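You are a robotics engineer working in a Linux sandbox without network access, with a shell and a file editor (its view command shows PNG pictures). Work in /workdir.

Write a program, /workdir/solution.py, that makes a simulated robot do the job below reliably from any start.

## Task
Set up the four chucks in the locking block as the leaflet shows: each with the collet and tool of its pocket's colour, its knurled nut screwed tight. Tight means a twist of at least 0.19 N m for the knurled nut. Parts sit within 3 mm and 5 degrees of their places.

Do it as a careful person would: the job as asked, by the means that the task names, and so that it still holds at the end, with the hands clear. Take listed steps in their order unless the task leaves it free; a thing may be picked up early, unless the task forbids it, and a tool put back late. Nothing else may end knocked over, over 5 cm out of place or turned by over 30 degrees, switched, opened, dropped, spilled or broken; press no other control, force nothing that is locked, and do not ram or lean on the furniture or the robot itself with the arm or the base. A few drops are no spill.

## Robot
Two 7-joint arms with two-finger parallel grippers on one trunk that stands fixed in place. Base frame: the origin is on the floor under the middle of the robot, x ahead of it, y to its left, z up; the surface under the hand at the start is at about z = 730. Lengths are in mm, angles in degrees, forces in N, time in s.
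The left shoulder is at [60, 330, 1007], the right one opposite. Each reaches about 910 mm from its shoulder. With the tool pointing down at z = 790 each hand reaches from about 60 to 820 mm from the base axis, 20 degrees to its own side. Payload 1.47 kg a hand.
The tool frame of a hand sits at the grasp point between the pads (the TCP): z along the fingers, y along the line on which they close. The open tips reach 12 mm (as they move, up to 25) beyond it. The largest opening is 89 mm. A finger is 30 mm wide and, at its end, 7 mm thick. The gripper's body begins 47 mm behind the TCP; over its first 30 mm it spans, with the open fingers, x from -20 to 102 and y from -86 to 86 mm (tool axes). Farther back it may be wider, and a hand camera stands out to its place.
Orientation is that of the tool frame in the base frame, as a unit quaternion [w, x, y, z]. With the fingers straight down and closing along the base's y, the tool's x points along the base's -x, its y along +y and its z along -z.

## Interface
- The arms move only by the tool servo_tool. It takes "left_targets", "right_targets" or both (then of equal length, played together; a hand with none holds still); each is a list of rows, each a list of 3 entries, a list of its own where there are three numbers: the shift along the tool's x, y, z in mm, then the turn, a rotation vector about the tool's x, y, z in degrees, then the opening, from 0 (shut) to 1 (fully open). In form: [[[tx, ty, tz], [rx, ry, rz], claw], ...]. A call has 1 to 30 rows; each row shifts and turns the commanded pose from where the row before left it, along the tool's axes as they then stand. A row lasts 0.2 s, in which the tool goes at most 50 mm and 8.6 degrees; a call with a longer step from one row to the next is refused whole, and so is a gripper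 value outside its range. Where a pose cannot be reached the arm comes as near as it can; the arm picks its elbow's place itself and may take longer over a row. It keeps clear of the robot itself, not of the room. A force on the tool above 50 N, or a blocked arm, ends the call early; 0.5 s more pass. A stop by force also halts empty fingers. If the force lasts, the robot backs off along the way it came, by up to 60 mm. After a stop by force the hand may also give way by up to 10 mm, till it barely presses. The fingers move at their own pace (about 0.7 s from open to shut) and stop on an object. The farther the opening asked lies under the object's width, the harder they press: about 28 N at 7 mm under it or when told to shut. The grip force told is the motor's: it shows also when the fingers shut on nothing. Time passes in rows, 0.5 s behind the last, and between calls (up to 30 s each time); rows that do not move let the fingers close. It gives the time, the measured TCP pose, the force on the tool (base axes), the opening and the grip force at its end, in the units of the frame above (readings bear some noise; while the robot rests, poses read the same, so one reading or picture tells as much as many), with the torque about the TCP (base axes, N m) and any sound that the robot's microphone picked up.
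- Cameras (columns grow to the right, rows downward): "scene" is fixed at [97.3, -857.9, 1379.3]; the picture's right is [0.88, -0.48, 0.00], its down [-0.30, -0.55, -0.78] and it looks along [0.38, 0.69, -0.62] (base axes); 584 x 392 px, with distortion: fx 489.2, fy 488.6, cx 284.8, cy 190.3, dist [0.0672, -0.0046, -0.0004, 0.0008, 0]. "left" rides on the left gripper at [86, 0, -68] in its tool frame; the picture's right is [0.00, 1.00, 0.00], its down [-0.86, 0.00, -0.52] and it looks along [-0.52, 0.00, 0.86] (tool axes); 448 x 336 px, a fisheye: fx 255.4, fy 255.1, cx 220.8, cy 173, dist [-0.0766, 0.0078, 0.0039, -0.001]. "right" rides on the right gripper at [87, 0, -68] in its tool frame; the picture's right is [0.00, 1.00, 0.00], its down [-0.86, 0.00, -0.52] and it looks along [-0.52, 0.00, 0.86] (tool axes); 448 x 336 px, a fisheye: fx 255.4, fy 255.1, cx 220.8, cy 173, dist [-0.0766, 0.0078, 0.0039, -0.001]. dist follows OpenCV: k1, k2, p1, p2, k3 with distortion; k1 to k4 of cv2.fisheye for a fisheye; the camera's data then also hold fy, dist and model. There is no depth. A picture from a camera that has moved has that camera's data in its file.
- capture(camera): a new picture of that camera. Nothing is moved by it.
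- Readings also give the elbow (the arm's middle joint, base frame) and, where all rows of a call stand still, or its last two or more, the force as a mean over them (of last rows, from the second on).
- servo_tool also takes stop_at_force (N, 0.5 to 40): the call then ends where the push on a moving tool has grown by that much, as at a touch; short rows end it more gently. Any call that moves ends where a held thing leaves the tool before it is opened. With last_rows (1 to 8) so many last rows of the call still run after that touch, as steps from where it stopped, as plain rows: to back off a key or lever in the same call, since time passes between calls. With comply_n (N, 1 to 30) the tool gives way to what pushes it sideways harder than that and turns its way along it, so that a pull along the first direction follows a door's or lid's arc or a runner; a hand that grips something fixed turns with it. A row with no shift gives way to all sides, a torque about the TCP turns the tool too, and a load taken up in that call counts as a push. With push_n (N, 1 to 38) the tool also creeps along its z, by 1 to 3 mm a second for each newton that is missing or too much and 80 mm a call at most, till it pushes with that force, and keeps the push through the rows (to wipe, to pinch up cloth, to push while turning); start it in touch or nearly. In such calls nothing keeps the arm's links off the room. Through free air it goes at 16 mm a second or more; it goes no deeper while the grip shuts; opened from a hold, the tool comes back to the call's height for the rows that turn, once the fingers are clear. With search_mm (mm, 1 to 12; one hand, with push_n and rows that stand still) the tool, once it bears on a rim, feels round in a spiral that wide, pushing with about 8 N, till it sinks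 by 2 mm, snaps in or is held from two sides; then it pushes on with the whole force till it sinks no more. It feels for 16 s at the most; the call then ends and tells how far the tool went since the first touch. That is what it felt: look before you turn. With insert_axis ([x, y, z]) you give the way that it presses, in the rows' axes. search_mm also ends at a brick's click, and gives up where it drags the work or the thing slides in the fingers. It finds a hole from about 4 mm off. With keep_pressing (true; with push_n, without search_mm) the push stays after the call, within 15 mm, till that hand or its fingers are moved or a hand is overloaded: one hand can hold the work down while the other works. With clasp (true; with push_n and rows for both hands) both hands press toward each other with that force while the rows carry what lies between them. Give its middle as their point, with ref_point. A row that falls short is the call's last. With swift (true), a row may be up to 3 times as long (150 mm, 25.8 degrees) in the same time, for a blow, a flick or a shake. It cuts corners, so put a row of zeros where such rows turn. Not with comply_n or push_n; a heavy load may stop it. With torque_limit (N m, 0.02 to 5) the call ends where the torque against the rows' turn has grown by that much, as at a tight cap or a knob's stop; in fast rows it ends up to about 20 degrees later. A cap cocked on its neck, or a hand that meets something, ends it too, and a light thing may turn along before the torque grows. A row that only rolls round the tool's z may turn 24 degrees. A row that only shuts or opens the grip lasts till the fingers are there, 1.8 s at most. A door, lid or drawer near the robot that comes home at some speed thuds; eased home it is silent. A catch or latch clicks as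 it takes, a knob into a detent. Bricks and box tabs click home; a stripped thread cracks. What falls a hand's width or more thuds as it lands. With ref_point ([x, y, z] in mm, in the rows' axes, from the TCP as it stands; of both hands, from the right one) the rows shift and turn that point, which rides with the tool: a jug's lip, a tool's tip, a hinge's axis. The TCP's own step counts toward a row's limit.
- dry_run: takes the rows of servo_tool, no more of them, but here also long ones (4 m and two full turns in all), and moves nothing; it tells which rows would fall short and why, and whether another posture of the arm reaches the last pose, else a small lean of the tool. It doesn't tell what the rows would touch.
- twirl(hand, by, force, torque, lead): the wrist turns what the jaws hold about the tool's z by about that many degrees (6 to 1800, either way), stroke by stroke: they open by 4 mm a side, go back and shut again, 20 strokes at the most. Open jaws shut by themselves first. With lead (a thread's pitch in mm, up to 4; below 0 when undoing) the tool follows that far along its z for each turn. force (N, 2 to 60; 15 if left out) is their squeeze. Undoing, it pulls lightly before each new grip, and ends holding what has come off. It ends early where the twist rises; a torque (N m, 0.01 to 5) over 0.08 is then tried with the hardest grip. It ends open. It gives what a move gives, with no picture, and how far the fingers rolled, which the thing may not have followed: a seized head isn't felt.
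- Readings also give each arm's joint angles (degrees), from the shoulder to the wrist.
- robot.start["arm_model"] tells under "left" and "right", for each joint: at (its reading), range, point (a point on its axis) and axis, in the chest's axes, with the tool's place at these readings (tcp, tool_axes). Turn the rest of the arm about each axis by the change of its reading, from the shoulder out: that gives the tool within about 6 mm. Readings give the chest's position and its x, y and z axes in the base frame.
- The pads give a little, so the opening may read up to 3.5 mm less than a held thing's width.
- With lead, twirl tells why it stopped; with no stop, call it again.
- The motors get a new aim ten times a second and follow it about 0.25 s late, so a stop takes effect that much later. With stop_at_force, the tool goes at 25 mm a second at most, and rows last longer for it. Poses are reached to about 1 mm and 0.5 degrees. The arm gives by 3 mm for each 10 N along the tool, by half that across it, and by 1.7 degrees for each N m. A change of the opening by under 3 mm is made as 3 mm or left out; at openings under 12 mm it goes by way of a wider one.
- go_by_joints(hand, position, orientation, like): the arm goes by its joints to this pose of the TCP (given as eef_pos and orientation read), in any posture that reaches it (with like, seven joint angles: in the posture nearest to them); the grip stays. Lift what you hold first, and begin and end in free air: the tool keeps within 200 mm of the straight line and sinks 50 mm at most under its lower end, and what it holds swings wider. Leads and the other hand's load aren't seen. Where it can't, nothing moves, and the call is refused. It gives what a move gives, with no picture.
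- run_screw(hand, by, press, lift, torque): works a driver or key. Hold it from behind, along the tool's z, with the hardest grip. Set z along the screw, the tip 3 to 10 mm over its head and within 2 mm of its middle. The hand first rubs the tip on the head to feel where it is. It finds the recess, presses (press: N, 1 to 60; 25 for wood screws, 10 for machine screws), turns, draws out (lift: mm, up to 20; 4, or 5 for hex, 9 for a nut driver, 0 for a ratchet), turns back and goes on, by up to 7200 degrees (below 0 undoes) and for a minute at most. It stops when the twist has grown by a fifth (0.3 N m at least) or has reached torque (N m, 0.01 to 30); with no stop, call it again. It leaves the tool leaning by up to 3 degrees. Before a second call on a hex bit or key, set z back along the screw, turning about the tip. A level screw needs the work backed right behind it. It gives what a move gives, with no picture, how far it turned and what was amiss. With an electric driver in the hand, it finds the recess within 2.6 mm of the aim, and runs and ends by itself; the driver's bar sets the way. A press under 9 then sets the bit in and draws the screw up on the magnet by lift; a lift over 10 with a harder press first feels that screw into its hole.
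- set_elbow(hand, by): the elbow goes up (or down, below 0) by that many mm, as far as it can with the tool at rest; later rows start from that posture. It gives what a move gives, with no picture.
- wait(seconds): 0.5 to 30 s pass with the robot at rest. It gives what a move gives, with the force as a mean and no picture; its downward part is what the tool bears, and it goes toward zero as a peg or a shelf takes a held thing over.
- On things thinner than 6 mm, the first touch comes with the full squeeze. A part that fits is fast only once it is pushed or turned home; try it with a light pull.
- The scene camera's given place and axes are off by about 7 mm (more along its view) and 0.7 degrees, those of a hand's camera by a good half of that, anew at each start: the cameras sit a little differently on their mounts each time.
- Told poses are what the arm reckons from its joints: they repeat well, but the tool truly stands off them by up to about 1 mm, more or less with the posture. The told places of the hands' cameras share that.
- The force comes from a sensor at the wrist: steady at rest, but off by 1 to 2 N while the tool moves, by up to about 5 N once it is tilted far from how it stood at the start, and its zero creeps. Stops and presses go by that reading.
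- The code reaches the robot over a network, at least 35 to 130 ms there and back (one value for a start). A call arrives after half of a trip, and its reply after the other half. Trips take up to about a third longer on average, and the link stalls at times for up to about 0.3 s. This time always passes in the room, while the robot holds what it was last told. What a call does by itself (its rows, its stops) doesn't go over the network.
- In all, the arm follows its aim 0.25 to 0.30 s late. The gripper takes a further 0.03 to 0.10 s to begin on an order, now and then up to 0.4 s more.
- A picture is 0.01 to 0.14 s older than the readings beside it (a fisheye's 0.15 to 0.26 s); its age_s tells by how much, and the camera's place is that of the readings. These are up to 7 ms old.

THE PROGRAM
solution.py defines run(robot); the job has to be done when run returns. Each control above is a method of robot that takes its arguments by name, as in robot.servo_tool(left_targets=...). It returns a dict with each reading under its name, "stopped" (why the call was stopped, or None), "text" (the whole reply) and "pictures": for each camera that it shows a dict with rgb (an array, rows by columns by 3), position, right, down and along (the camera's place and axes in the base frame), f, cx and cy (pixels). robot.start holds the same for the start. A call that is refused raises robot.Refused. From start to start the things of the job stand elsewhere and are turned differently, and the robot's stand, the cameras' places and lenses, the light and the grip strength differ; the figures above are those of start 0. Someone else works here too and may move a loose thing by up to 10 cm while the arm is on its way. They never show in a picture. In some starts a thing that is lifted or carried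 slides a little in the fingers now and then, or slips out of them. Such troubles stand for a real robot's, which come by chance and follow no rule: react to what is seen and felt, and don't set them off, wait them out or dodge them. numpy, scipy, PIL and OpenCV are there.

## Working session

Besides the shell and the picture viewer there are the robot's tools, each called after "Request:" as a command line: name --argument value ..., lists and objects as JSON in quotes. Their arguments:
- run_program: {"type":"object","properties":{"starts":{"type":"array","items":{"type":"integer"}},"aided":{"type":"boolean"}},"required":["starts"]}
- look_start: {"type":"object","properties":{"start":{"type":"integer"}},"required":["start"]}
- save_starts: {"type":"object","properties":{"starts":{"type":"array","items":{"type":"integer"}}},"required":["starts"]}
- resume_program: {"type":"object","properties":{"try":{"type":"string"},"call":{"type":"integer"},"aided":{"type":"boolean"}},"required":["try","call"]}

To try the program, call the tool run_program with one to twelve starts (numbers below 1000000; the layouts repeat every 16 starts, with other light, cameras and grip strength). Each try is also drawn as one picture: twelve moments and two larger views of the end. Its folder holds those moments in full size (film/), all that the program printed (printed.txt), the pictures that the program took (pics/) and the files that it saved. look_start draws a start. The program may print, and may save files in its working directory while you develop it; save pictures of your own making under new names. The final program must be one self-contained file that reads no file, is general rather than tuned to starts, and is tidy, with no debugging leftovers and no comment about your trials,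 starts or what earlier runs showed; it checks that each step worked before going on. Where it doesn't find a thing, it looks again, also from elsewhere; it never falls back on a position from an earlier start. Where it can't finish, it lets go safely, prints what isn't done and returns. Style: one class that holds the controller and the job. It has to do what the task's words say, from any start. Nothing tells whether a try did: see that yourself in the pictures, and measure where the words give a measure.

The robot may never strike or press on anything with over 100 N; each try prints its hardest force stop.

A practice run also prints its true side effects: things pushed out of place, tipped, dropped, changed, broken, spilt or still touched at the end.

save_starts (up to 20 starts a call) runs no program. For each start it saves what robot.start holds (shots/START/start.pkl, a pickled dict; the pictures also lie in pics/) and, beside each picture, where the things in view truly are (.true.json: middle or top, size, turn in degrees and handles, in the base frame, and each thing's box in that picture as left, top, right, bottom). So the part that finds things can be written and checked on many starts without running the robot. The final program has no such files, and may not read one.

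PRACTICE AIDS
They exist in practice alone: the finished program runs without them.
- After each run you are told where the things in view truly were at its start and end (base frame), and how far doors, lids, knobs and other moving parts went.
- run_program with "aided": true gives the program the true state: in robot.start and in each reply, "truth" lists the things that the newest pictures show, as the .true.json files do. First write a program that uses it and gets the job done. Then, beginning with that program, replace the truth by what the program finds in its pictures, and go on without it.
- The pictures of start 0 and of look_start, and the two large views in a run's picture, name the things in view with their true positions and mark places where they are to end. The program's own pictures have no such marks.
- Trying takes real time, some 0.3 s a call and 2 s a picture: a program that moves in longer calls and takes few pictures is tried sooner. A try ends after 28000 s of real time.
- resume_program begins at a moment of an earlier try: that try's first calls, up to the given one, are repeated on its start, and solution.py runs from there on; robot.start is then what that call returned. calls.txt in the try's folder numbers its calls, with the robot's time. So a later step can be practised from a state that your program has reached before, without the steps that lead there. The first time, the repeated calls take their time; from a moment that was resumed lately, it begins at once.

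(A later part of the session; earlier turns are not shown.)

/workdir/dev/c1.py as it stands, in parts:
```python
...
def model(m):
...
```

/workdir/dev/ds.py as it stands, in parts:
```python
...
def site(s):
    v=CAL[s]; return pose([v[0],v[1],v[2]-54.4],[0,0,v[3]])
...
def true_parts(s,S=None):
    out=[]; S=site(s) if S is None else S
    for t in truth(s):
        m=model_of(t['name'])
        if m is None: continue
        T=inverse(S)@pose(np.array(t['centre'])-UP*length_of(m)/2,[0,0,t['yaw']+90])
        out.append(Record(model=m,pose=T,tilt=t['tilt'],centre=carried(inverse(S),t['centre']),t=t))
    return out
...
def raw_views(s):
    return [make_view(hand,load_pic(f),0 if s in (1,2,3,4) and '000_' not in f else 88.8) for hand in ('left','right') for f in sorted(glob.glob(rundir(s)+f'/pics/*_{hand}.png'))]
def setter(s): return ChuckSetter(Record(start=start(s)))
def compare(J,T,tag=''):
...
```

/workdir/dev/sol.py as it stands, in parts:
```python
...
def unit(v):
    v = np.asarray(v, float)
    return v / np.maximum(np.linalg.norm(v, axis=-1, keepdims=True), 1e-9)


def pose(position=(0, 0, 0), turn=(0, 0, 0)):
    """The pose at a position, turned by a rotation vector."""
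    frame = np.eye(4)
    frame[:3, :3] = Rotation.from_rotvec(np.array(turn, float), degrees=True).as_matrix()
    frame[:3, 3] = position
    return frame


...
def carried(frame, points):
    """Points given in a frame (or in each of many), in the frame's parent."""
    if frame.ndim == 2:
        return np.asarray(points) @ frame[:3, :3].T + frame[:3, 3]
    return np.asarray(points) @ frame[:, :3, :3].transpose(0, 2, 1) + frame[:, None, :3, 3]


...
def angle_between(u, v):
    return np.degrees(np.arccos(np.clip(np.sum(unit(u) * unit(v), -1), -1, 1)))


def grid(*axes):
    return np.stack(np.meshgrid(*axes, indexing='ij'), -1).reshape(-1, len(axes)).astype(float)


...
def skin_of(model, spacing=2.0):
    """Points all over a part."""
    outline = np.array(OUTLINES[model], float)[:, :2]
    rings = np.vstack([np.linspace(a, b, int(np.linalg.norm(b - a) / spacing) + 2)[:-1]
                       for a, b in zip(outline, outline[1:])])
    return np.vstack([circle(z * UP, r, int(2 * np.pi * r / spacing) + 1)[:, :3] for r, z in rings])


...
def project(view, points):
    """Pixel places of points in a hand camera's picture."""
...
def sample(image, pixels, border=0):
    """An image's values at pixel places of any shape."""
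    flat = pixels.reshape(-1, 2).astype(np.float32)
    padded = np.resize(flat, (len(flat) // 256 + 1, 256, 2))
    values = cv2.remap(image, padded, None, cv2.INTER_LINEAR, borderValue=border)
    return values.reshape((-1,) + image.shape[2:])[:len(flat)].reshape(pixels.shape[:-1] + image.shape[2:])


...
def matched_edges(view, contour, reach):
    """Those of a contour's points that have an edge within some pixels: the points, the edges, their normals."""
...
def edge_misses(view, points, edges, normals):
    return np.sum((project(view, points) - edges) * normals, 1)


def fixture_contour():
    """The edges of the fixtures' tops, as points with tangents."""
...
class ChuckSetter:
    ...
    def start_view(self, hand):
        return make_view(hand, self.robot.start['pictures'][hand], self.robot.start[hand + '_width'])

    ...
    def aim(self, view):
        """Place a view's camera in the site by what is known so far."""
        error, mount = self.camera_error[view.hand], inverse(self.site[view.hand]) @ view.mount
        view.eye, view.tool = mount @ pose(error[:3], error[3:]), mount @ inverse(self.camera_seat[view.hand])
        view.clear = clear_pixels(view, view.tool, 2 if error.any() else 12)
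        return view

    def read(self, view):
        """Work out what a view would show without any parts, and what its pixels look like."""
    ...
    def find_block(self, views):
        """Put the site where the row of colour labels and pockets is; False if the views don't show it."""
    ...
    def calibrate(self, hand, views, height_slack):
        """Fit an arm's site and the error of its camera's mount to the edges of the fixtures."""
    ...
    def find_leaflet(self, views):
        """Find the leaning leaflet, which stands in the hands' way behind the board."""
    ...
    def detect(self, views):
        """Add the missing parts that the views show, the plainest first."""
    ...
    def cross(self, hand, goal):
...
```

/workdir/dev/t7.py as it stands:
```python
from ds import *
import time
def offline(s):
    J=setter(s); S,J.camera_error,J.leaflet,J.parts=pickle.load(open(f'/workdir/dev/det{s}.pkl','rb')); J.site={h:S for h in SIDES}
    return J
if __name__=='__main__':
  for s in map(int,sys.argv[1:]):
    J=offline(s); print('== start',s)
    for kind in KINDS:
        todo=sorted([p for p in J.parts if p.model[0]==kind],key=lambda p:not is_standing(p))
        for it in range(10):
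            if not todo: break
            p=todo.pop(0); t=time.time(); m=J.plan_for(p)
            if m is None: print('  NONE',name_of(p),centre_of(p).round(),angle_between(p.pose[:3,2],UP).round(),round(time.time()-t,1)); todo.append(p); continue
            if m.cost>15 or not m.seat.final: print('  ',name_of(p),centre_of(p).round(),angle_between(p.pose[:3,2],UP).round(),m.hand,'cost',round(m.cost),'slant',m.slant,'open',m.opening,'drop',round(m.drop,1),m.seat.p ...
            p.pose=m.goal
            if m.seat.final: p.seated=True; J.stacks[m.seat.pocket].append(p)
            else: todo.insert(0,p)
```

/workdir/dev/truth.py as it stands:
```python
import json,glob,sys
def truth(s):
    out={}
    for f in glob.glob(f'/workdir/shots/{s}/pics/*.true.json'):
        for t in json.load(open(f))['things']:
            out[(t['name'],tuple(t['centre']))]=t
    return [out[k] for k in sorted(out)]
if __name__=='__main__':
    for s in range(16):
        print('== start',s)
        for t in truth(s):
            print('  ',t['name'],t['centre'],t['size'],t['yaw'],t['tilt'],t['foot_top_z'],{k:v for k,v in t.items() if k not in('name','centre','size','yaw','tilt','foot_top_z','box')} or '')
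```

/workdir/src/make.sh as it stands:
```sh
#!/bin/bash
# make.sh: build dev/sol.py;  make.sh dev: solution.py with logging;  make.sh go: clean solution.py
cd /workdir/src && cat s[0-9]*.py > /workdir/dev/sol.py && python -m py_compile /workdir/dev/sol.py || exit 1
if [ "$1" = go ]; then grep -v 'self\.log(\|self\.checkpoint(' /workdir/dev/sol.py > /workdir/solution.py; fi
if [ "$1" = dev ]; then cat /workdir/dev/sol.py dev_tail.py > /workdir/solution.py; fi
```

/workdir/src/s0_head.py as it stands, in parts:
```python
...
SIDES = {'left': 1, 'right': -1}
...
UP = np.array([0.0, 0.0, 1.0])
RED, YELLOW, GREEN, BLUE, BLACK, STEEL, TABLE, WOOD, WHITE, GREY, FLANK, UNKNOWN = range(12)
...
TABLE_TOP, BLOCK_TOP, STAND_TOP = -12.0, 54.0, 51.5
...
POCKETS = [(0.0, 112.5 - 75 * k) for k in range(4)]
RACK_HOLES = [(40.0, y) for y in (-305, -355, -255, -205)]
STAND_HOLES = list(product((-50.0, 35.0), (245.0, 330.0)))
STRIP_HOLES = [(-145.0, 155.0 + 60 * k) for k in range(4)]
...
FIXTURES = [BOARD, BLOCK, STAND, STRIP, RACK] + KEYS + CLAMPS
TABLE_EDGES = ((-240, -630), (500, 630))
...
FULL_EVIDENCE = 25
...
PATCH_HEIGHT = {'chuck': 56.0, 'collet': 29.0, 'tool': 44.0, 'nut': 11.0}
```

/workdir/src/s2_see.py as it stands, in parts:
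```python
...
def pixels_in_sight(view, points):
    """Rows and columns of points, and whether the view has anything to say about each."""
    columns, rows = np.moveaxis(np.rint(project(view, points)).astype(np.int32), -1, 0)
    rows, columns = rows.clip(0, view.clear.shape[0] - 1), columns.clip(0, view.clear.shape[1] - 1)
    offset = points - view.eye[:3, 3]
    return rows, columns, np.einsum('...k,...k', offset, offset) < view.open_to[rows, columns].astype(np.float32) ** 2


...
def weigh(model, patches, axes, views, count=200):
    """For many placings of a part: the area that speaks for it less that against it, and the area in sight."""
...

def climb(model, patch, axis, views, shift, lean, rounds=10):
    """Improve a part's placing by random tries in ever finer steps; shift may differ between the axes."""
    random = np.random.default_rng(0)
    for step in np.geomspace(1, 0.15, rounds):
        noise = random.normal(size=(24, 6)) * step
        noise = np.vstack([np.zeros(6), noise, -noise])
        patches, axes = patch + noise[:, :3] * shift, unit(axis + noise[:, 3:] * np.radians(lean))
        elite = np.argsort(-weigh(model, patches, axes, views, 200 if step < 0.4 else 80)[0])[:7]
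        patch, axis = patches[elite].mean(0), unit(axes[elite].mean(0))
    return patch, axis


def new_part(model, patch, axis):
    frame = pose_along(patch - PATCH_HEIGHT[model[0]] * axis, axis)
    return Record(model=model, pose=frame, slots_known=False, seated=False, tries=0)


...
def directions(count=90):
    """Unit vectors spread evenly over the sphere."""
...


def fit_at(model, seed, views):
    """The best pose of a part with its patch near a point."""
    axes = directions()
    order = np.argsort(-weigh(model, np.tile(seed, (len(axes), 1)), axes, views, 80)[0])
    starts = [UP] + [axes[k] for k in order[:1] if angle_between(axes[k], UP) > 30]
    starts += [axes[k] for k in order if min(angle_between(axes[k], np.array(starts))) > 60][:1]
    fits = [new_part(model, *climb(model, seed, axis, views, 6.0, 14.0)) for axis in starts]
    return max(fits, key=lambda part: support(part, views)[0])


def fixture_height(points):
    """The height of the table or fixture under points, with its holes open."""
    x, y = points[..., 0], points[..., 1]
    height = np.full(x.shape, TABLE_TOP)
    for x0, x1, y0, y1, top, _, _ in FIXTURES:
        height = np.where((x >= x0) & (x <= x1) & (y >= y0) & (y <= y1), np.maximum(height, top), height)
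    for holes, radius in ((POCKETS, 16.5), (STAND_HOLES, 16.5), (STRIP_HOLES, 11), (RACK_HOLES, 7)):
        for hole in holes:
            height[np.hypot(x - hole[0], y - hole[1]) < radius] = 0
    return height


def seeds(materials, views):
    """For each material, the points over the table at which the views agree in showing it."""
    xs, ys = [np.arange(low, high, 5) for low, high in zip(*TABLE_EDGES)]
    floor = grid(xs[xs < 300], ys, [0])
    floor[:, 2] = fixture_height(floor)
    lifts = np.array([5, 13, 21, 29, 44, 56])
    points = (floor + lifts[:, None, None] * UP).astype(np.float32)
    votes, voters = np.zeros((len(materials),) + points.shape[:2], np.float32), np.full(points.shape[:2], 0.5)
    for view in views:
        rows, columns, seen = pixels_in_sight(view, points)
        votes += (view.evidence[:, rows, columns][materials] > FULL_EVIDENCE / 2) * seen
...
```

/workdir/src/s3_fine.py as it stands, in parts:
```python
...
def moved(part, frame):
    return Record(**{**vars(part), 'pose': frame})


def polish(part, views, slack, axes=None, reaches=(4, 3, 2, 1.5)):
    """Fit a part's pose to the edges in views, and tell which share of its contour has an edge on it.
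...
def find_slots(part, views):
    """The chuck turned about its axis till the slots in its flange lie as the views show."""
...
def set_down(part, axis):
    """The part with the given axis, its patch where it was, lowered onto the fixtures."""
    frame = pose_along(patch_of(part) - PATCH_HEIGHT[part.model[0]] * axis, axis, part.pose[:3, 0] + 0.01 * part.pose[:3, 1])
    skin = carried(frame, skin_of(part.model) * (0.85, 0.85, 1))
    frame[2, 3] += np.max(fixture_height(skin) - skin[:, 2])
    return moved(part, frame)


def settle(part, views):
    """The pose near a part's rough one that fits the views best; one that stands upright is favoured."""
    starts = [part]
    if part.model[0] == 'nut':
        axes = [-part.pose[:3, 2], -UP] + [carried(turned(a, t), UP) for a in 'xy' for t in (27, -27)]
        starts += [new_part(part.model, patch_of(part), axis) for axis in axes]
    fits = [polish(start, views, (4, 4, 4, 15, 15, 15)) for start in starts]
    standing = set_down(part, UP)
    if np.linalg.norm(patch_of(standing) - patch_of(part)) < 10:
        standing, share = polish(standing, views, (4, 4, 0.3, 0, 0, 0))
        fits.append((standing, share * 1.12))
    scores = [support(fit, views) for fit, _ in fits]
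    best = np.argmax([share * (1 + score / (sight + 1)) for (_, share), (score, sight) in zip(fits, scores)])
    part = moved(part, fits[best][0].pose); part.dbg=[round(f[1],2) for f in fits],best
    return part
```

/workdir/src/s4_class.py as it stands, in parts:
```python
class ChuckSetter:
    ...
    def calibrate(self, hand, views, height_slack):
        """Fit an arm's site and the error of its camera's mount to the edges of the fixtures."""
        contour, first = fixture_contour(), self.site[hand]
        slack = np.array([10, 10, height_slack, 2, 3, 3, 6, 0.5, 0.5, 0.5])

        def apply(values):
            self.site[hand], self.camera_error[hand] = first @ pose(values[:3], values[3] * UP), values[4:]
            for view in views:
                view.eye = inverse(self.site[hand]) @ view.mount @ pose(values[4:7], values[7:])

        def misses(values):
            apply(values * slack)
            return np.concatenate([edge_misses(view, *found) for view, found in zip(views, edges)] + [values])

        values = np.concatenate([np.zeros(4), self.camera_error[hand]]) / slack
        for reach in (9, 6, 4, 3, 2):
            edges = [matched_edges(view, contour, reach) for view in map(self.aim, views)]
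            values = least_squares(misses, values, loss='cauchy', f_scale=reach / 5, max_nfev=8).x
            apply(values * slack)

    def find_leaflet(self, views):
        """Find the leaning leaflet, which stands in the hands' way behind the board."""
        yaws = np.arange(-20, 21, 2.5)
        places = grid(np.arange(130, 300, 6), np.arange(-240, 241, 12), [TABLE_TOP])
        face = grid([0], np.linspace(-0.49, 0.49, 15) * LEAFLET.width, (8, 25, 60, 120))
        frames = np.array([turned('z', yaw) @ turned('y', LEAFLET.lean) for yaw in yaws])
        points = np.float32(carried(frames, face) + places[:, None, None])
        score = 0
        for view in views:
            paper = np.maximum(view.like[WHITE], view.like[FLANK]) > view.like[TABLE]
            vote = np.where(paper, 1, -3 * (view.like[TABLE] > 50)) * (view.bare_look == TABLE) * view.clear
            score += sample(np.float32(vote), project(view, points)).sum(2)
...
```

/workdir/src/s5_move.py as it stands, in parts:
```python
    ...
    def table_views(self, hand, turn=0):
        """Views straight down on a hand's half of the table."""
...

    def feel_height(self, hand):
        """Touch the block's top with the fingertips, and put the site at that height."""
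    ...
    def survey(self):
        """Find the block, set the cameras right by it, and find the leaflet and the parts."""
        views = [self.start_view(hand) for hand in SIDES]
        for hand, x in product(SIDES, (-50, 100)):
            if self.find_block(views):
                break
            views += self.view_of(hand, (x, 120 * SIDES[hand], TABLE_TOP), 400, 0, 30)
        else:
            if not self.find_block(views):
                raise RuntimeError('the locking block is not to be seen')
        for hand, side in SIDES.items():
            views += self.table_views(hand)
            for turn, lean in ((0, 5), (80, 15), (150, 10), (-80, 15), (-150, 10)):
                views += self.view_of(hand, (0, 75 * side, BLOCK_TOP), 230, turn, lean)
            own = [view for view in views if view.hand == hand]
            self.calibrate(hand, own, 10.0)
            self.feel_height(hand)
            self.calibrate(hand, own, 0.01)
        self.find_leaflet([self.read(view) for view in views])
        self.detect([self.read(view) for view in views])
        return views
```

```bash
cd /workdir/src && cat >> s0_head.py <<'EOF'
# For each kind, in the leaflet's order: the height of its lower end once seated, the stretch of it that the pads
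# may hold, the heights on it that the hand may aim at, and how far over its seat it may be let go.
KINDS = {
    'chuck': Record(seat=6.0, zone=(66, 92), aims=(80, 85), drop=0.0),
    'collet': Record(seat=76.0, zone=(24, 30), aims=(28.5, 32), drop=12.0),
    'tool': Record(seat=76.0, zone=(46, 70), aims=(62,), drop=8.0),
    'nut': Record(seat=93.0, zone=(3, 20), aims=(16, 12), drop=2.0),
}
# The gripper's body, its camera and the wrist, as boxes in the tool frame.
BODY_BOXES = [((-20, -55, -80), (20, 55, -47)), ((66, -23, -95), (106, 23, -50)), ((-39, -60, -150), (39, 60, -77)),
              ((30, -14, -165), (98, 14, -92)), ((-46, -46, -290), (46, 46, -150))]
MAP_CORNER, MAP_SHAPE, MAP_CELL = np.array([-420, -760]), (500, 760), 2.0
EOF
cat > /tmp/p.py <<'EOF'
import re
def cut(s, start, end):
    a = s.index(start); b = s.index(end, a + 1) if end else len(s)
    return a, b
s = open('s2_see.py').read()
a, b = cut(s, 'def climb(', 'def new_part(')
s = s[:a] + '''def map_cells(points):
    """The cells of a height map in which points lie."""
    cells = ((points[..., :2] - MAP_CORNER.astype(points.dtype)) / MAP_CELL + 0.5).astype(np.int32)
    return cells[..., 0].clip(0, MAP_SHAPE[0] - 1), cells[..., 1].clip(0, MAP_SHAPE[1] - 1)


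@lru_cache(None)
def fixture_map():
    """The heights of the table and the fixtures, with their holes open."""
    x, y = (np.indices(MAP_SHAPE).T * MAP_CELL + MAP_CORNER).T
    height = np.full(MAP_SHAPE, TABLE_TOP, np.float32)
    for x0, x1, y0, y1, top, _, _ in FIXTURES:
        height[(x >= x0) & (x <= x1) & (y >= y0) & (y <= y1) & (height < top)] = top
    for holes, radius in ((POCKETS, 17.5), (STAND_HOLES, 17.5), (STRIP_HOLES, 12), (RACK_HOLES, 8)):
        for hole in holes:
            height[np.hypot(x - hole[0], y - hole[1]) < radius] = 0
    return height


def height_over_fixtures(points):
    """How far a cloud of points (or each of many) could sink till it meets the table or a fixture."""
    return (points[..., 2] - fixture_map()[map_cells(points)]).min(-1)


def merit(model, patches, axes, views, count=200):
    """How well many placings of a part fit the views, less a charge for sinking into a fixture or floating."""
    score, sight = weigh(model, patches, axes, views, count)
    side = unit(np.cross(axes, (0.01, 0.02, 1)) + (1e-3, 0, 0))
    skin = (skin_of(model, 8.0) - UP * PATCH_HEIGHT[model[0]]) * (0.9, 0.9, 1)
    gap = height_over_fixtures(skin @ np.stack([np.cross(side, axes), side, axes], 1) + patches[:, None])
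    return score - sight * np.minimum(0.02 * np.maximum(-2 - gap, 0) + 0.01 * np.maximum(gap - 4, 0), 0.3)


def climb(model, patch, axis, views, shift, lean, rounds=10):
    """Improve a part's placing by random tries in ever finer steps."""
    random = np.random.default_rng(0)
    for step in np.geomspace(1, 0.15, rounds):
        noise = random.normal(size=(24, 6)) * step
        noise = np.vstack([np.zeros(6), noise, -noise])
        patches, axes = patch + noise[:, :3] * shift, unit(axis + noise[:, 3:] * np.radians(lean))
        elite = np.argsort(-merit(model, patches, axes, views, 200 if step < 0.4 else 80))[:7]
        patch, axis = patches[elite].mean(0), unit(axes[elite].mean(0))
    return patch, axis


''' + s[b:]
s = s.replace(', seated=False, tries=0)', ', seated=False)')
a, b = cut(s, 'def fit_at(', None)
s = s[:a] + '''def fit_at(model, seed, views):
    """The best pose of a part with its patch near a point."""
    axes = directions()
    axes = axes[np.argsort(-weigh(model, np.tile(seed, (len(axes), 1)), axes, views, 80)[0])]
    other = axes[angle_between(axes, axes[0]) > 60][0]
    starts = ((UP, 7.0, 0.0), (axes[0], 6.0, 14.0), (other, 6.0, 14.0))
    patches, axes = np.stack([climb(model, seed, axis, views, *steps) for axis, *steps in starts], 1)
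    best = np.argmax(merit(model, patches, axes, views) * (1.05, 1, 1))
    return new_part(model, patches[best], axes[best])


def seeds(materials, views):
    """For each material, the points over the table at which the views agree in showing it."""
    xs, ys = [np.arange(low, high, 5) for low, high in zip(*TABLE_EDGES)]
    floor = grid(xs[xs < 300], ys, [0])
    floor[:, 2] = ndimage.grey_closing(fixture_map(), 21)[map_cells(floor)]
    lifts = np.array([5, 13, 21, 29, 44, 56])
    points = (floor + lifts[:, None, None] * UP).astype(np.float32)
    votes, voters = np.zeros((len(materials),) + points.shape[:2], np.float32), np.full(points.shape[:2], 0.5)
    for view in views:
        rows, columns, seen = pixels_in_sight(view, points)
        votes += (view.evidence[:, rows, columns][materials] > FULL_EVIDENCE / 2) * seen
        voters += seen
    found = {}
    for material, vote in zip(materials, votes):
        share = (vote / voters * (voters > 2)).reshape(len(lifts), -1, len(ys))
        share = ndimage.gaussian_filter(share, (0, 1, 1) if material != BLACK else (0, 2, 2))
        peaks = np.flatnonzero((share == ndimage.maximum_filter(share, (3, 7, 7))) & (share > 0.15))
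        peaks = peaks[np.argsort(-share.ravel()[peaks])][:16 if material == BLACK else 3]
        found[material] = points.reshape(-1, 3)[peaks].astype(float)
    return found
'''
open('s2_see.py', 'w').write(s)
s = open('s3_fine.py').read()
a, b = cut(s, '    skin = carried(frame, skin_of(part.model) * (0.85', '    return moved(part, frame)')
s = s[:a] + '    frame[2, 3] -= height_over_fixtures(carried(frame, skin_of(part.model) * (0.85, 0.85, 1)))\n' + s[b:]
a, b = cut(s, '    part = moved(part, fits[best][0].pose); part.dbg', None)
s = s[:a] + '''    return moved(part, fits[best][0].pose)


def with_slots(part, views):
    """The part with, if it is a chuck, the turn of its slots worked out."""
    if part.model[0] != 'chuck':
        return part
    part = find_slots(part, views)
    return polish(part, views, (1, 1, 0.1, 0, 0, 4), part.pose, (2, 1.5))[0]


def is_standing(part):
    return angle_between(part.pose[:3, 2], UP) < 2
'''
open('s3_fine.py', 'w').write(s)
EOF
python /tmp/p.py && ./make.sh && cd ../dev && cat > t5.py <<'EOF'
from ds import *
import time
for s in map(int,sys.argv[1:]):
    t0=time.time(); J=setter(s); V0=[J.start_view(h) for h in SIDES]; ok=J.find_block(V0); t1=time.time()
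    V=raw_views(s)
    for h in SIDES:
        own=[v for v in V if v.hand==h]; J.calibrate(h,own,10.0); J.site[h][2,3]=742; J.calibrate(h,own,0.01)
    t2=time.time()
    for v in V: J.read(v)
    J.find_leaflet(V)
    for v in V: J.read(v)
    t3=time.time(); J.detect(V); t4=time.time()
    print(s,ok,J.site['left'][:3,3].round(1),J.site['right'][:3,3].round(1),J.leaflet[:2,3],np.diff([t0,t1,t2,t3,t4]).round(1))
    for r in compare(J,true_parts(s,J.site['left'])):
        if isinstance(r,str): print('  ',r); continue
        t,p,e,tilt=r
        if np.abs(e).max()>2.5 or abs(tilt-t.tilt)>4: print('  ',t.model,t.centre.round(),e.round(1),'tilt',t.tilt,tilt.round())
    pickle.dump((J.site,J.camera_error,J.leaflet,J.parts),open(f'det{s}.pkl','wb'))
EOF
sed -i 's/S,J.camera_error,J.leaflet,J.parts=pickle.load(open(f.\/workdir\/dev\/det{s}.pkl.,.rb.)); J.site={h:S for h in SIDES}/J.site,J.camera_error,J.leaflet,J.parts=pickle.load(open(f"\/workdir\/dev\/det{s}.pkl","rb"))/' t7.py
export OMP_NUM_THREADS=1 OPENBLAS_NUM_THREADS=1
(python t5.py 0 2 4 6 8 10 12 14 > o0.txt 2>&1 &) ; python t5.py 1 3 5 7 9 11 13 15 > o1.txt 2>&1; sleep 15; cat o0.txt o1.txt
```

```text
0 True [487.9 -69.7 742. ] [488.9 -69.4 742. ] [172.  48.] [ 0.6  3.9 13.4 18.7]
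2 True [487.4 -19.6 742. ] [488.3 -19.9 742. ] [184.  60.] [ 0.3  3.1  7.8 24.1]
   ('nut', None) [ -67. -317.   11.] [-2.8 -0.7  0.4] tilt 0 0.0
   ('tool', 1) [  43. -355.   47.] [-2.6 -0.3  0.2] tilt 0 0.0
4 True [488.7  29.5 742. ] [489.5  29.5 742. ] [190. -36.] [ 0.3  3.   9.3 29.3]
6 True [ 539.  -120.9  742. ] [ 539.8 -120.   742. ] [208.  36.] [ 0.3  4.2  9.6 25.4]
   ('nut', None) [ 138. -343.    8.] [ 0.  -1.7 -1.2] tilt 31 42.0
8 True [488.8 -20.3 742. ] [488.5 -20.9 742. ] [184. -36.] [ 0.4  4.3  9.6 21.4]
10 True [ 540.5 -120.8  742. ] [ 538.8 -120.   742. ] [196.  12.] [ 0.4  3.   9.1 24.8]
12 True [540.4 -70.8 742. ] [539.2 -69.5 742. ] [184. -84.] [ 0.4  3.9  8.1 28.1]
14 True [489.6  29.2 742. ] [488.8  30.3 742. ] [178.  36.] [ 0.4  3.5  9.3 28.6]
   ('chuck', None) [ 30. 183.  45.] [ 0.7 -4.   6.7] tilt 24 153.0
   ('nut', None) [-203. -189.    6.] [ 0.2 -1.   0.4] tilt 24 30.0
1 True [538.3 -71.1 742. ] [539.7 -69.7 742. ] [154.  48.] [ 0.9  4.7 12.4 22.9]
3 True [ 589.  -120.2  742. ] [ 589.  -119.8  742. ] [178.   0.] [ 0.5  3.8  9.3 21.8]
   ('chuck', None) [ 21. 182.  44.] [-3.6  0.7 -2.2] tilt 28 35.0
   ('nut', None) [-202.  -20.    7.] [-0.4  0.3 -1.5] tilt 24 28.0
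5 True [639.9  79.5 742. ] [638.7  80.1 742. ] [196.  48.] [ 0.3  3.1  7.2 25. ]
7 True [639.6  31.2 742. ] [638.9  31.  742. ] [190. -24.] [ 0.4  3.3 11.9 29. ]
   ('collet', 0) [-211.  340.   -1.] [0.1 0.4 0.7] tilt 82 76.0
9 True [640.2 -70.6 742. ] [634.6 -69.1 742. ] [202.  48.] [ 0.4  3.8  8.5 31.4]
    MISSED ('tool', 2) [  39. -254.   39.] tilt 0
   ('nut', None) [-186. -172.   11.] [14.4 -0.5 -9.4] tilt 0 25.0
    MISSED ('nut', None) [-134. -341.   11.] tilt 0
    MISSED ('nut', None) [-97. -36.  11.] tilt 0
   ('nut', None) [ -44. -407.    8.] [ 15.6  -3.5 -17.2] tilt 31 137.0
    MISSED ('tool', 1) [  39. -354.   47.] tilt 0
    MISSED ('collet', 0) [-182.   26.   17.] tilt 0
    MISSED ('tool', 3) [  39. -204.   41.] tilt 0
    MISSED ('tool', 0) [  39. -304.   46.] tilt 0
    EXTRA ('tool', 3) [-169. -362.   24.] 0
11 True [489.2  79.2 742. ] [489.8  79.6 742. ] [172.  60.] [ 0.5  2.8  8.3 22.8]
   ('chuck', None) [-40. 412.  34.] [ 15.8 -10.4  -1. ] tilt 0 56.0
   ('chuck', None) [-11. 421.  12.] [ -3.3   4.6 -13. ] tilt 93 89.0
13 True [589.1 -70.  742. ] [588.6 -69.9 742. ] [184.  60.] [ 0.5  4.2 10.3 28.7]
   ('nut', None) [ -29. -410.    7.] [0.3 0.  0. ] tilt 28 33.0
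15 True [ 638.7 -120.7  742. ] [ 639.5 -120.   742. ] [178.   0.] [ 0.6  4.3 10.1 30.7]
   ('chuck', None) [-50. 246.  49.] [-0.8 -0.7 -0.5] tilt 0 5.0
   ('nut', None) [-204.   76.    6.] [-0.2 -0.1 -0.4] tilt 23 28.0
   ('nut', None) [  43. -415.    6.] [-0.4  0.3  1.2] tilt 22 27.0
```

```bash
cd /workdir/dev && export OMP_NUM_THREADS=1 OPENBLAS_NUM_THREADS=1 && cat > t8.py <<'EOF'
from ds import *
import time
def share(J,V):
    C=fixture_contour(); n=0;tot=0
    for v in V:
        J.aim(v); m=edge_misses(v,*matched_edges(v,C,2)); n+=np.exp(-m**2).sum(); tot+=(sample(v.clear,project(v,C[:,:3]))>0).sum()
    return n/tot
for s in map(int,sys.argv[1:]):
    J=setter(s); V0=[J.start_view(h) for h in SIDES]; ok=J.find_block(V0)
    V=raw_views(s); o=f'{s} {J.site["left"][:3,3]} {np.degrees(J.site["left"][1,0]):.1f}'
    for h in SIDES:
        own=[v for v in V if v.hand==h]; J.calibrate(h,own,10.0); o+=f' | {J.site[h][:3,3].round(1)} {np.degrees(J.site[h][1,0]):.2f} {J.camera_error[h].round(1)} {share(J,own):.2f}'
    print(o)
EOF
(python t8.py 0 2 4 6 8 10 12 14 > o0.txt 2>&1 &) ; python t8.py 1 3 5 7 9 11 13 15 > o1.txt 2>&1; sleep 3; cat o0.txt o1.txt
```

```text
0 [488. -69. 742.] 2.0 | [487.9 -69.7 741.8] -0.05 [ 3.3 -1.7 -6.8 -0.7  0.2 -0. ] 0.83 | [488.7 -69.4 742.6] 0.10 [-2.2 -0.1 -5.4  0.1  0.3 -0.6] 0.82
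2 [488. -24. 742.] 2.0 | [487.6 -19.7 740.9] -0.20 [ 3.9 -4.   2.4  0.1 -0.3  0.2] 0.81 | [488.2 -19.9 742.3] -0.00 [ 4.9 -0.7 -6.6 -0.  -0.   0.5] 0.86
4 [482.  33. 742.] 0.0 | [488.5  29.5 742.7] 0.04 [  1.2   0.8 -13.    0.   -0.2   0. ] 0.84 | [489.5  29.5 742. ] -0.02 [-2.6  3.   2.8 -0.4  0.1 -0. ] 0.85
6 [ 530. -120.  742.] 2.0 | [ 538.9 -120.9  742.3] -0.07 [ 3.   2.2 -2.8 -0.1 -0.2 -0.5] 0.84 | [ 539.5 -120.1  743.1] 0.01 [ 0.5  2.2 -5.5  0.1  0.5 -0.3] 0.85
8 [485. -21. 742.] 2.0 | [488.5 -20.2 743.3] 0.07 [ 3.3  3.6 -1.1  0.3 -0.  -0.1] 0.85 | [488.5 -21.  742. ] -0.05 [-2.1  2.5 -3.3  0.3 -0.1  0.3] 0.85
10 [ 536. -123.  742.] 2.0 | [ 540.4 -120.7  742.8] -0.02 [ 4.6  0.5 -8.5 -0.4 -0.1 -0.2] 0.80 | [ 538.7 -120.   742.3] -0.01 [ 1.9 -0.9 -2.2 -0.   0.1  0.4] 0.84
12 [533. -69. 742.] 2.0 | [540.  -70.6 743.6] 0.08 [ 2.6  0.2 -5.3  0.2  0.2 -0.2] 0.84 | [539.2 -69.5 742.1] 0.04 [ 0.7  3.6 -8.3  0.2 -0.1  0.3] 0.84
14 [485.  30. 742.] 0.0 | [489.3  29.3 743.1] -0.03 [ 1.6 -1.6 10.1 -0.4  0.1 -0. ] 0.83 | [488.7  30.2 742.3] 0.09 [ 0.  -0.3  2.7 -0.5 -0.2 -0.2] 0.84
1 [533. -72. 742.] 2.0 | [538.2 -71.1 742.2] -0.08 [ 2.7  0.2 -5.  -0.2 -0.2 -0.1] 0.81 | [539.5 -69.7 743. ] -0.08 [ 2.3 -1.1 -2.4 -0.2  0.1 -0. ] 0.85
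3 [ 581. -123.  742.] 4.0 | [ 588.8 -120.1  742.9] -0.04 [ 2.3  1.5  5.1  0.1 -0.2 -0.1] 0.80 | [ 588.9 -119.9  742.5] 0.09 [-0.7  0.1 10.3 -0.   0.5  0.3] 0.81
5 [635.  81. 742.] 2.0 | [639.5  79.5 743.3] -0.04 [ 1.2  3.  -6.2 -0.4  0.1 -0.2] 0.83 | [638.6  80.  742.5] 0.07 [-0.9  0.3  4.4 -0.   0.2  0.3] 0.83
7 [632.  27. 742.] 0.0 | [639.4  31.3 742.9] 0.22 [ 1.6  0.8 -0.3 -0.2 -0.2 -0.1] 0.79 | [638.9  31.  741.9] 0.11 [ 4.1  3.9  1.9 -0.2  0.1 -0.1] 0.82
9 [620. -75. 742.] -2.0 | [639.9 -70.4 743.5] 0.02 [ 1.8 -1.   3.4 -0.3 -0.4  0.2] 0.83 | [634.9 -69.7 715.1] -0.90 [  0.2 -17.6  20.3  -0.5   0.4   0.1] 0.24
11 [491.  72. 742.] 2.0 | [489.1  79.2 742.4] 0.02 [ 3.8 -5.7  4.9 -0.8  0.1  0.1] 0.82 | [489.7  79.5 742.9] -0.06 [ 4.2 -1.7 -8.4  0.2  0.1 -0.2] 0.85
13 [590. -75. 742.] 0.0 | [589.  -69.9 742.5] -0.01 [ 0.9 -0.9  1.7  0.1  0.2  0.2] 0.83 | [588.6 -69.9 742.1] 0.08 [ 1.6  2.5  1.5 -0.3  0.2  0.2] 0.85
15 [ 635. -117.  742.] 2.0 | [ 638.2 -120.4  744.2] -0.00 [-3.8 -1.1 -1.2 -0.1  0.3 -0.3] 0.81 | [ 639.4 -120.   742.7] 0.03 [-0.7 -1.5  1.6  0.2 -0.4  0.1] 0.83
```

```bash
cd /workdir/src && cat > /tmp/p.py <<'EOF'
s = open('s4_class.py').read()
s = s.replace('''        """Fit an arm's site and the error of its camera's mount to the edges of the fixtures."""''', '''        """Fit an arm's site and its camera's mount to the fixtures' edges; tells which share of them then fits."""''')
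s = s.replace('''            values = least_squares(misses, values, loss='cauchy', f_scale=reach / 5, max_nfev=8).x
            apply(values * slack)
''', '''            values = least_squares(misses, values, loss='cauchy', f_scale=reach / 5, max_nfev=8).x
            apply(values * slack)
        shown = sum(np.count_nonzero(sample(view.clear, project(view, contour[:, :3]))) for view in views)
        return np.exp(-misses(values) ** 2).sum() / max(shown, 1)

    def calibrate_afresh(self, hand, views):
        """Calibrate an arm from the block's rough place, or from places round it till the edges fit."""
        rough = self.site[hand]
        for shift in sorted(grid((0, -10, 10), (0, -10, 10), (0, -10, 10)), key=np.linalg.norm):
            self.site[hand], self.camera_error[hand] = rough @ pose(shift), np.zeros(6)
            if self.calibrate(hand, views, 10.0) > 0.55:
                return
        raise RuntimeError('the pictures of the %s hand do not fit the board' % hand)
''')
open('s4_class.py', 'w').write(s)
s = open('s5_move.py').read()
s = s.replace('''            own = [view for view in views if view.hand == hand]
            self.calibrate(hand, own, 10.0)
            self.feel_height(hand)
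''', '''            own = [view for view in views if view.hand == hand]
            self.calibrate_afresh(hand, own)
            self.feel_height(hand)
''')
s = s.replace('''        for hand, side in SIDES.items():
            views += self.table_views(hand)
''', '''        for hand, side in SIDES.items():
            self.site[hand] = self.site['left']
            views += self.table_views(hand)
''')
open('s5_move.py', 'w').write(s)
EOF
python /tmp/p.py && ./make.sh && cd ../dev && sed -i "s/J.calibrate(h,own,10.0); J.site/J.site[h]=J.site['left'].copy(); J.calibrate_afresh(h,own); J.site/" t5.py && export OMP_NUM_THREADS=1 OPENBLAS_NUM_THREADS=1 && (python t5.py 9 > o0.txt 2>&1 &) ; timeout 500 python t7.py 0 1 2 3 4; cat o0.txt
```

```text
== start 0
== start 1
   chuck [ 70. 446.  10.] 90.0 left cost 36 slant 60 open 52.0 drop 0.0 [   0.  -112.5    6. ] True 1.4
   nut [ 138. -286.    9.] 34.0 right cost 16 slant 30 open 62.0 drop 0.0 [-115.   80.    0.] False 4.5
== start 2
   chuck [-66. 451.   8.] 70.0 left cost 23 slant 30 open 52.0 drop 0.0 [   0.  -112.5    6. ] True 1.4
== start 3
   chuck [ 17. 183.  42.] 35.0 right cost 17 slant 0 open 52.0 drop 0.0 [   0.  -112.5    6. ] True 1.8
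== start 4
   chuck [176. 388.   9.] 79.0 left cost 29 slant 75 open 52.0 drop 0.0 [  0.  -37.5  11. ] False 3.8
9 True [640.2 -70.6 742. ] [639.5 -69.7 742. ] [196.  48.] [ 0.7  4.5  9.9 34.1]
```

```bash
cd /workdir/dev; export OMP_NUM_THREADS=1 OPENBLAS_NUM_THREADS=1; (timeout 550 python t7.py 5 6 7 8 9 10 > o0.txt 2>&1 &) ; timeout 550 python t7.py 11 12 13 14 15 > o1.txt 2>&1; sleep 20; cat o0.txt o1.txt; cd ../src; ./make.sh dev
```

```text
== start 5
   red tool [  40. -305.   46.] 0.0 right cost 19 slant 30 open 26.0 drop 0.0 [  0.  112.5  76. ] True 2.7
== start 6
   nut [ 138. -345.    7.] 42.0 right cost 19 slant 30 open 62.0 drop 0.0 [-115.   80.    0.] False 4.3
== start 7
   red collet [-211.  340.   -0.] 76.0 left cost 34 slant 60 open 45.0 drop 0.3 [  0.  112.5  76. ] True 3.8
== start 8
   chuck [-75. 165.  21.] 75.0 left cost 31 slant 30 open 41.0 drop 0.0 [  0.  -37.5   6. ] True 2.5
   chuck [179. 489.   7.] 73.0 left cost 26 slant 30 open 52.0 drop 0.0 [ 0.  37.5  6. ] True 2.1
== start 9
== start 10
== start 11
   chuck [-14. 425.  -1.] 89.0 left cost 36 slant -30 open 52.0 drop 0.0 [  0.  -37.5   6. ] True 0.9
   yellow collet [-209.  129.    0.] 83.0 right cost 29 slant -15 open 45.0 drop 3.7 [ 0.  37.5 76. ] True 3.0
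== start 12
   red collet [-213.  229.   -1.] 80.0 right cost 31 slant -15 open 45.0 drop 3.7 [  0.  112.5  76. ] True 4.2
== start 13
   chuck [ 76. 474.   7.] 72.0 left cost 23 slant 30 open 52.0 drop 0.0 [   0.  -112.5    6. ] True 1.8
   red collet [-215.  325.   -1.] 79.0 right cost 32 slant -15 open 45.0 drop 3.7 [  0.  112.5  76. ] True 4.2
== start 14
  NONE chuck [ 31. 179.  52.] 153.0 0.2
  NONE chuck [ 31. 179.  52.] 153.0 0.2
  NONE chuck [ 31. 179.  52.] 153.0 0.2
  NONE chuck [ 31. 179.  52.] 153.0 0.2
  NONE chuck [ 31. 179.  52.] 153.0 0.2
  NONE chuck [ 31. 179.  52.] 153.0 0.2
  NONE chuck [ 31. 179.  52.] 153.0 0.2
  NONE blue collet [-123.    2.   17.] 0.0 11.4
  NONE blue collet [-123.    2.   17.] 0.0 9.3
  NONE blue collet [-123.    2.   17.] 0.0 8.0
  NONE blue collet [-123.    2.   17.] 0.0 6.5
  NONE blue collet [-123.    2.   17.] 0.0 7.6
  NONE blue collet [-123.    2.   17.] 0.0 9.6
  NONE blue collet [-123.    2.   17.] 0.0 7.8
  NONE blue tool [  40. -205.   41.] 0.0 1.2
  NONE blue tool [  40. -205.   41.] 0.0 1.3
  NONE blue tool [  40. -205.   41.] 0.0 1.1
  NONE blue tool [  40. -205.   41.] 0.0 1.3
  NONE blue tool [  40. -205.   41.] 0.0 1.0
  NONE blue tool [  40. -205.   41.] 0.0 1.2
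  NONE blue tool [  40. -205.   41.] 0.0 1.3
  NONE nut [ 111. -413.    7.] 26.0 11.8
  NONE nut [ 111. -413.    7.] 26.0 13.5
  NONE nut [ 111. -413.    7.] 26.0 15.0
  NONE nut [ 111. -413.    7.] 26.0 13.4
  NONE nut [ 111. -413.    7.] 26.0 14.8
  NONE nut [ 111. -413.    7.] 26.0 17.3
  NONE nut [ 111. -413.    7.] 26.0 18.1
== start 15
```

Request:
run_program --starts '[0]' --aided true

```text
start 0: the program ran to its end; ended at 580 s after 369 calls; force stops 0; side effects: tool blue is still touched; picture: runs/014_start0/film.png
truly, at the start (base frame, mm): collet chuck middle [378.0, 18.0, 788.0], turned -18.0 degrees; red collet middle [304.0, 209.0, 759.0], turned 66.0 degrees; twist drill middle [529.0, -375.0, 788.0], turned -90.0 degrees; collet chuck middle [306.0, 266.0, 788.0], turned 93.0 degrees; yellow collet middle [387.0, -202.0, 759.0], turned 56.0 degrees; reamer middle [529.0, -425.0, 789.0], turned -90.0 degrees; collet chuck middle [320.0, -81.0, 788.0], turned 142.0 degrees; green collet middle [373.0, 130.0, 759.0], turned -14.0 degrees; edge finder middle [529.0, -325.0, 781.0], turned -90.0 degrees; collet chuck middle [591.0, 55.0, 788.0], turned 125.0 degrees; blue collet middle [601.0, 140.0, 759.0], turned 23.0 degrees; spot drill middle [529.0, -275.0, 783.0], turned -90.0 degrees; knurled nut middle [330.0, -189.0, 753.0], turned 13.0 degrees; knurled nut middle [591.0, -179.0, 753.0], turned -54.0 degrees; knurled nut middle [321.0, -466.0, 753.0], turned -29.0 degrees; knurled nut middle [450.0, -269.0, 753.0], turned 124.0 degrees
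truly, at the end (base frame, mm): collet chuck middle [489.0, -33.0, 794.0], turned -90.0 degrees; red collet middle [489.0, 42.0, 835.0], turned 51.0 degrees; twist drill middle [529.0, -375.0, 788.0], turned -90.0 degrees; collet chuck middle [489.0, 42.0, 794.0], turned 89.0 degrees; yellow collet middle [489.0, -33.0, 835.0], turned 39.0 degrees; reamer middle [490.0, -33.0, 865.0], turned -61.0 degrees; collet chuck middle [489.0, -182.0, 794.0], turned 89.0 degrees; green collet middle [488.0, -107.0, 835.0], turned -68.0 degrees; edge finder middle [529.0, -325.0, 781.0], turned -90.0 degrees; collet chuck middle [489.0, -107.0, 794.0], turned 91.0 degrees; blue collet middle [488.0, -182.0, 835.0], turned 21.0 degrees; spot drill middle [489.0, -183.0, 903.0], turned -91.0 degrees; knurled nut middle [330.0, -189.0, 753.0], turned 13.0 degrees; knurled nut middle [591.0, -179.0, 753.0], turned -54.0 degrees; knurled nut middle [321.0, -466.0, 753.0], turned -29.0 degrees; knurled nut middle [450.0, -269.0, 753.0], turned 124.0 degrees
00 253.76
#328 t525 track yellow tool: moved(tool) [ 0.3  0.3 -0. ] rot [0. 0. 0.] err [ 0.4 -0.2  0.3] tilt 0.0/0 0.69 231.75 325.12
#329 t526 shut yellow tool: w 8.0 g 28
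#335 t533 hold yellow tool: moved(tool) [-0.2 -0.3  0.2] rot [ 0.1  0.6 -0. ] err [-0.2  0.5  0.5] tilt 0.4/0 0.83
#335 t533 shift yellow tool: [ 0.2 -0.  -0.3]
#338 t536 hold yellow tool: moved(tool) [ 0.4 -0.1  0.3] rot [ 0.  -1.8  0. ] err [0.7 0.3 0.4] tilt 1.5/0 0.74
#338 t536 shift yellow tool: [ 0.2  0.1 -0.3]
#338 t536 mouth yellow tool: [0.8 0.5 0.3]
#341 t547 down yellow tool: True -0.3
#344 t550 placed yellow tool: err [-1.4  1.   0.4] tilt 0.0/0
== checkpoint 0344 call 344 cpu 69
#344 t550 plan blue tool: at [  40.3 -205.4   40.9] right cost 4 slant 0 open 32 drop 0.0 -> [   0.  -112.5   76. ] True
#350 t558 track blue tool: moved(tool) [-0.1 -0.1 -0. ] rot [0. 0. 0.] err [0.2 0.2 0.4] tilt 0.0/0 0.48 225.22 351.00
#355 t564 track blue tool: moved(tool) [0.3 0.4 0. ] rot [0. 0. 0.] err [ 0.5 -0.   0.4] tilt 0.0/0 0.49 241.98 459.69
#356 t566 shut blue tool: w 11.5 g 28
#362 t572 hold blue tool: moved(tool) [-0.2 -0.4  0.3] rot [-0.1  0.9 -0.1] err [ 0.1 -0.1  0.1] tilt 1.0/0 0.83
#362 t572 shift blue tool: [ 0.1  0.  -0.3]
#366 t576 hold blue tool: moved(tool) [-0.1 -0.1  0.1] rot [-0.1  0.3 -0. ] err [-0.3  0.1  0.2] tilt 0.2/1 0.87
#366 t576 shift blue tool: [ 0.1  0.  -0.4]
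#366 t576 mouth blue tool: [-0.  -0.1  0.1]
#368 t579 down blue tool: True 33.2
Trouble: the blue tool stops 33 mm over its seat
Traceback (most recent call last):
  File "solution.py", line 1463, in work
    self.advance(part)
    ~~~~~~~~~~~~^^^^^^
  File "solution.py", line 1542, in advance
    ChuckSetter.advance(self, part)
    ~~~~~~~~~~~~~~~~~~~^^^^^^^^^^^^
  File "solution.py", line 1434, in advance
    self.put(move)
    ~~~~~~~~^^^^^^
  File "solution.py", line 1380, in put
    raise RuntimeError('the %s stops %.0f mm over its seat' % (name_of(part), short))
RuntimeError: the blue tool stops 33 mm over its seat

During handling of the above exception, another exception occurred:

Traceback (most recent call last):
  File "solution.py", line 1549, in run
    try: J.run()
         ~~~~~^^
  File "solution.py", line 1471, in run
    self.work()
    ~~~~~~~~~^^
  File "solution.py", line 1467, in work
    self.recover()
    ~~~~~~~~~~~~^^
  File "solution.py", line 1443, in recover
    raise NotImplementedError('holding')
NotImplementedError: holding

== checkpoint end call 369 cpu 71
real 332 s
```

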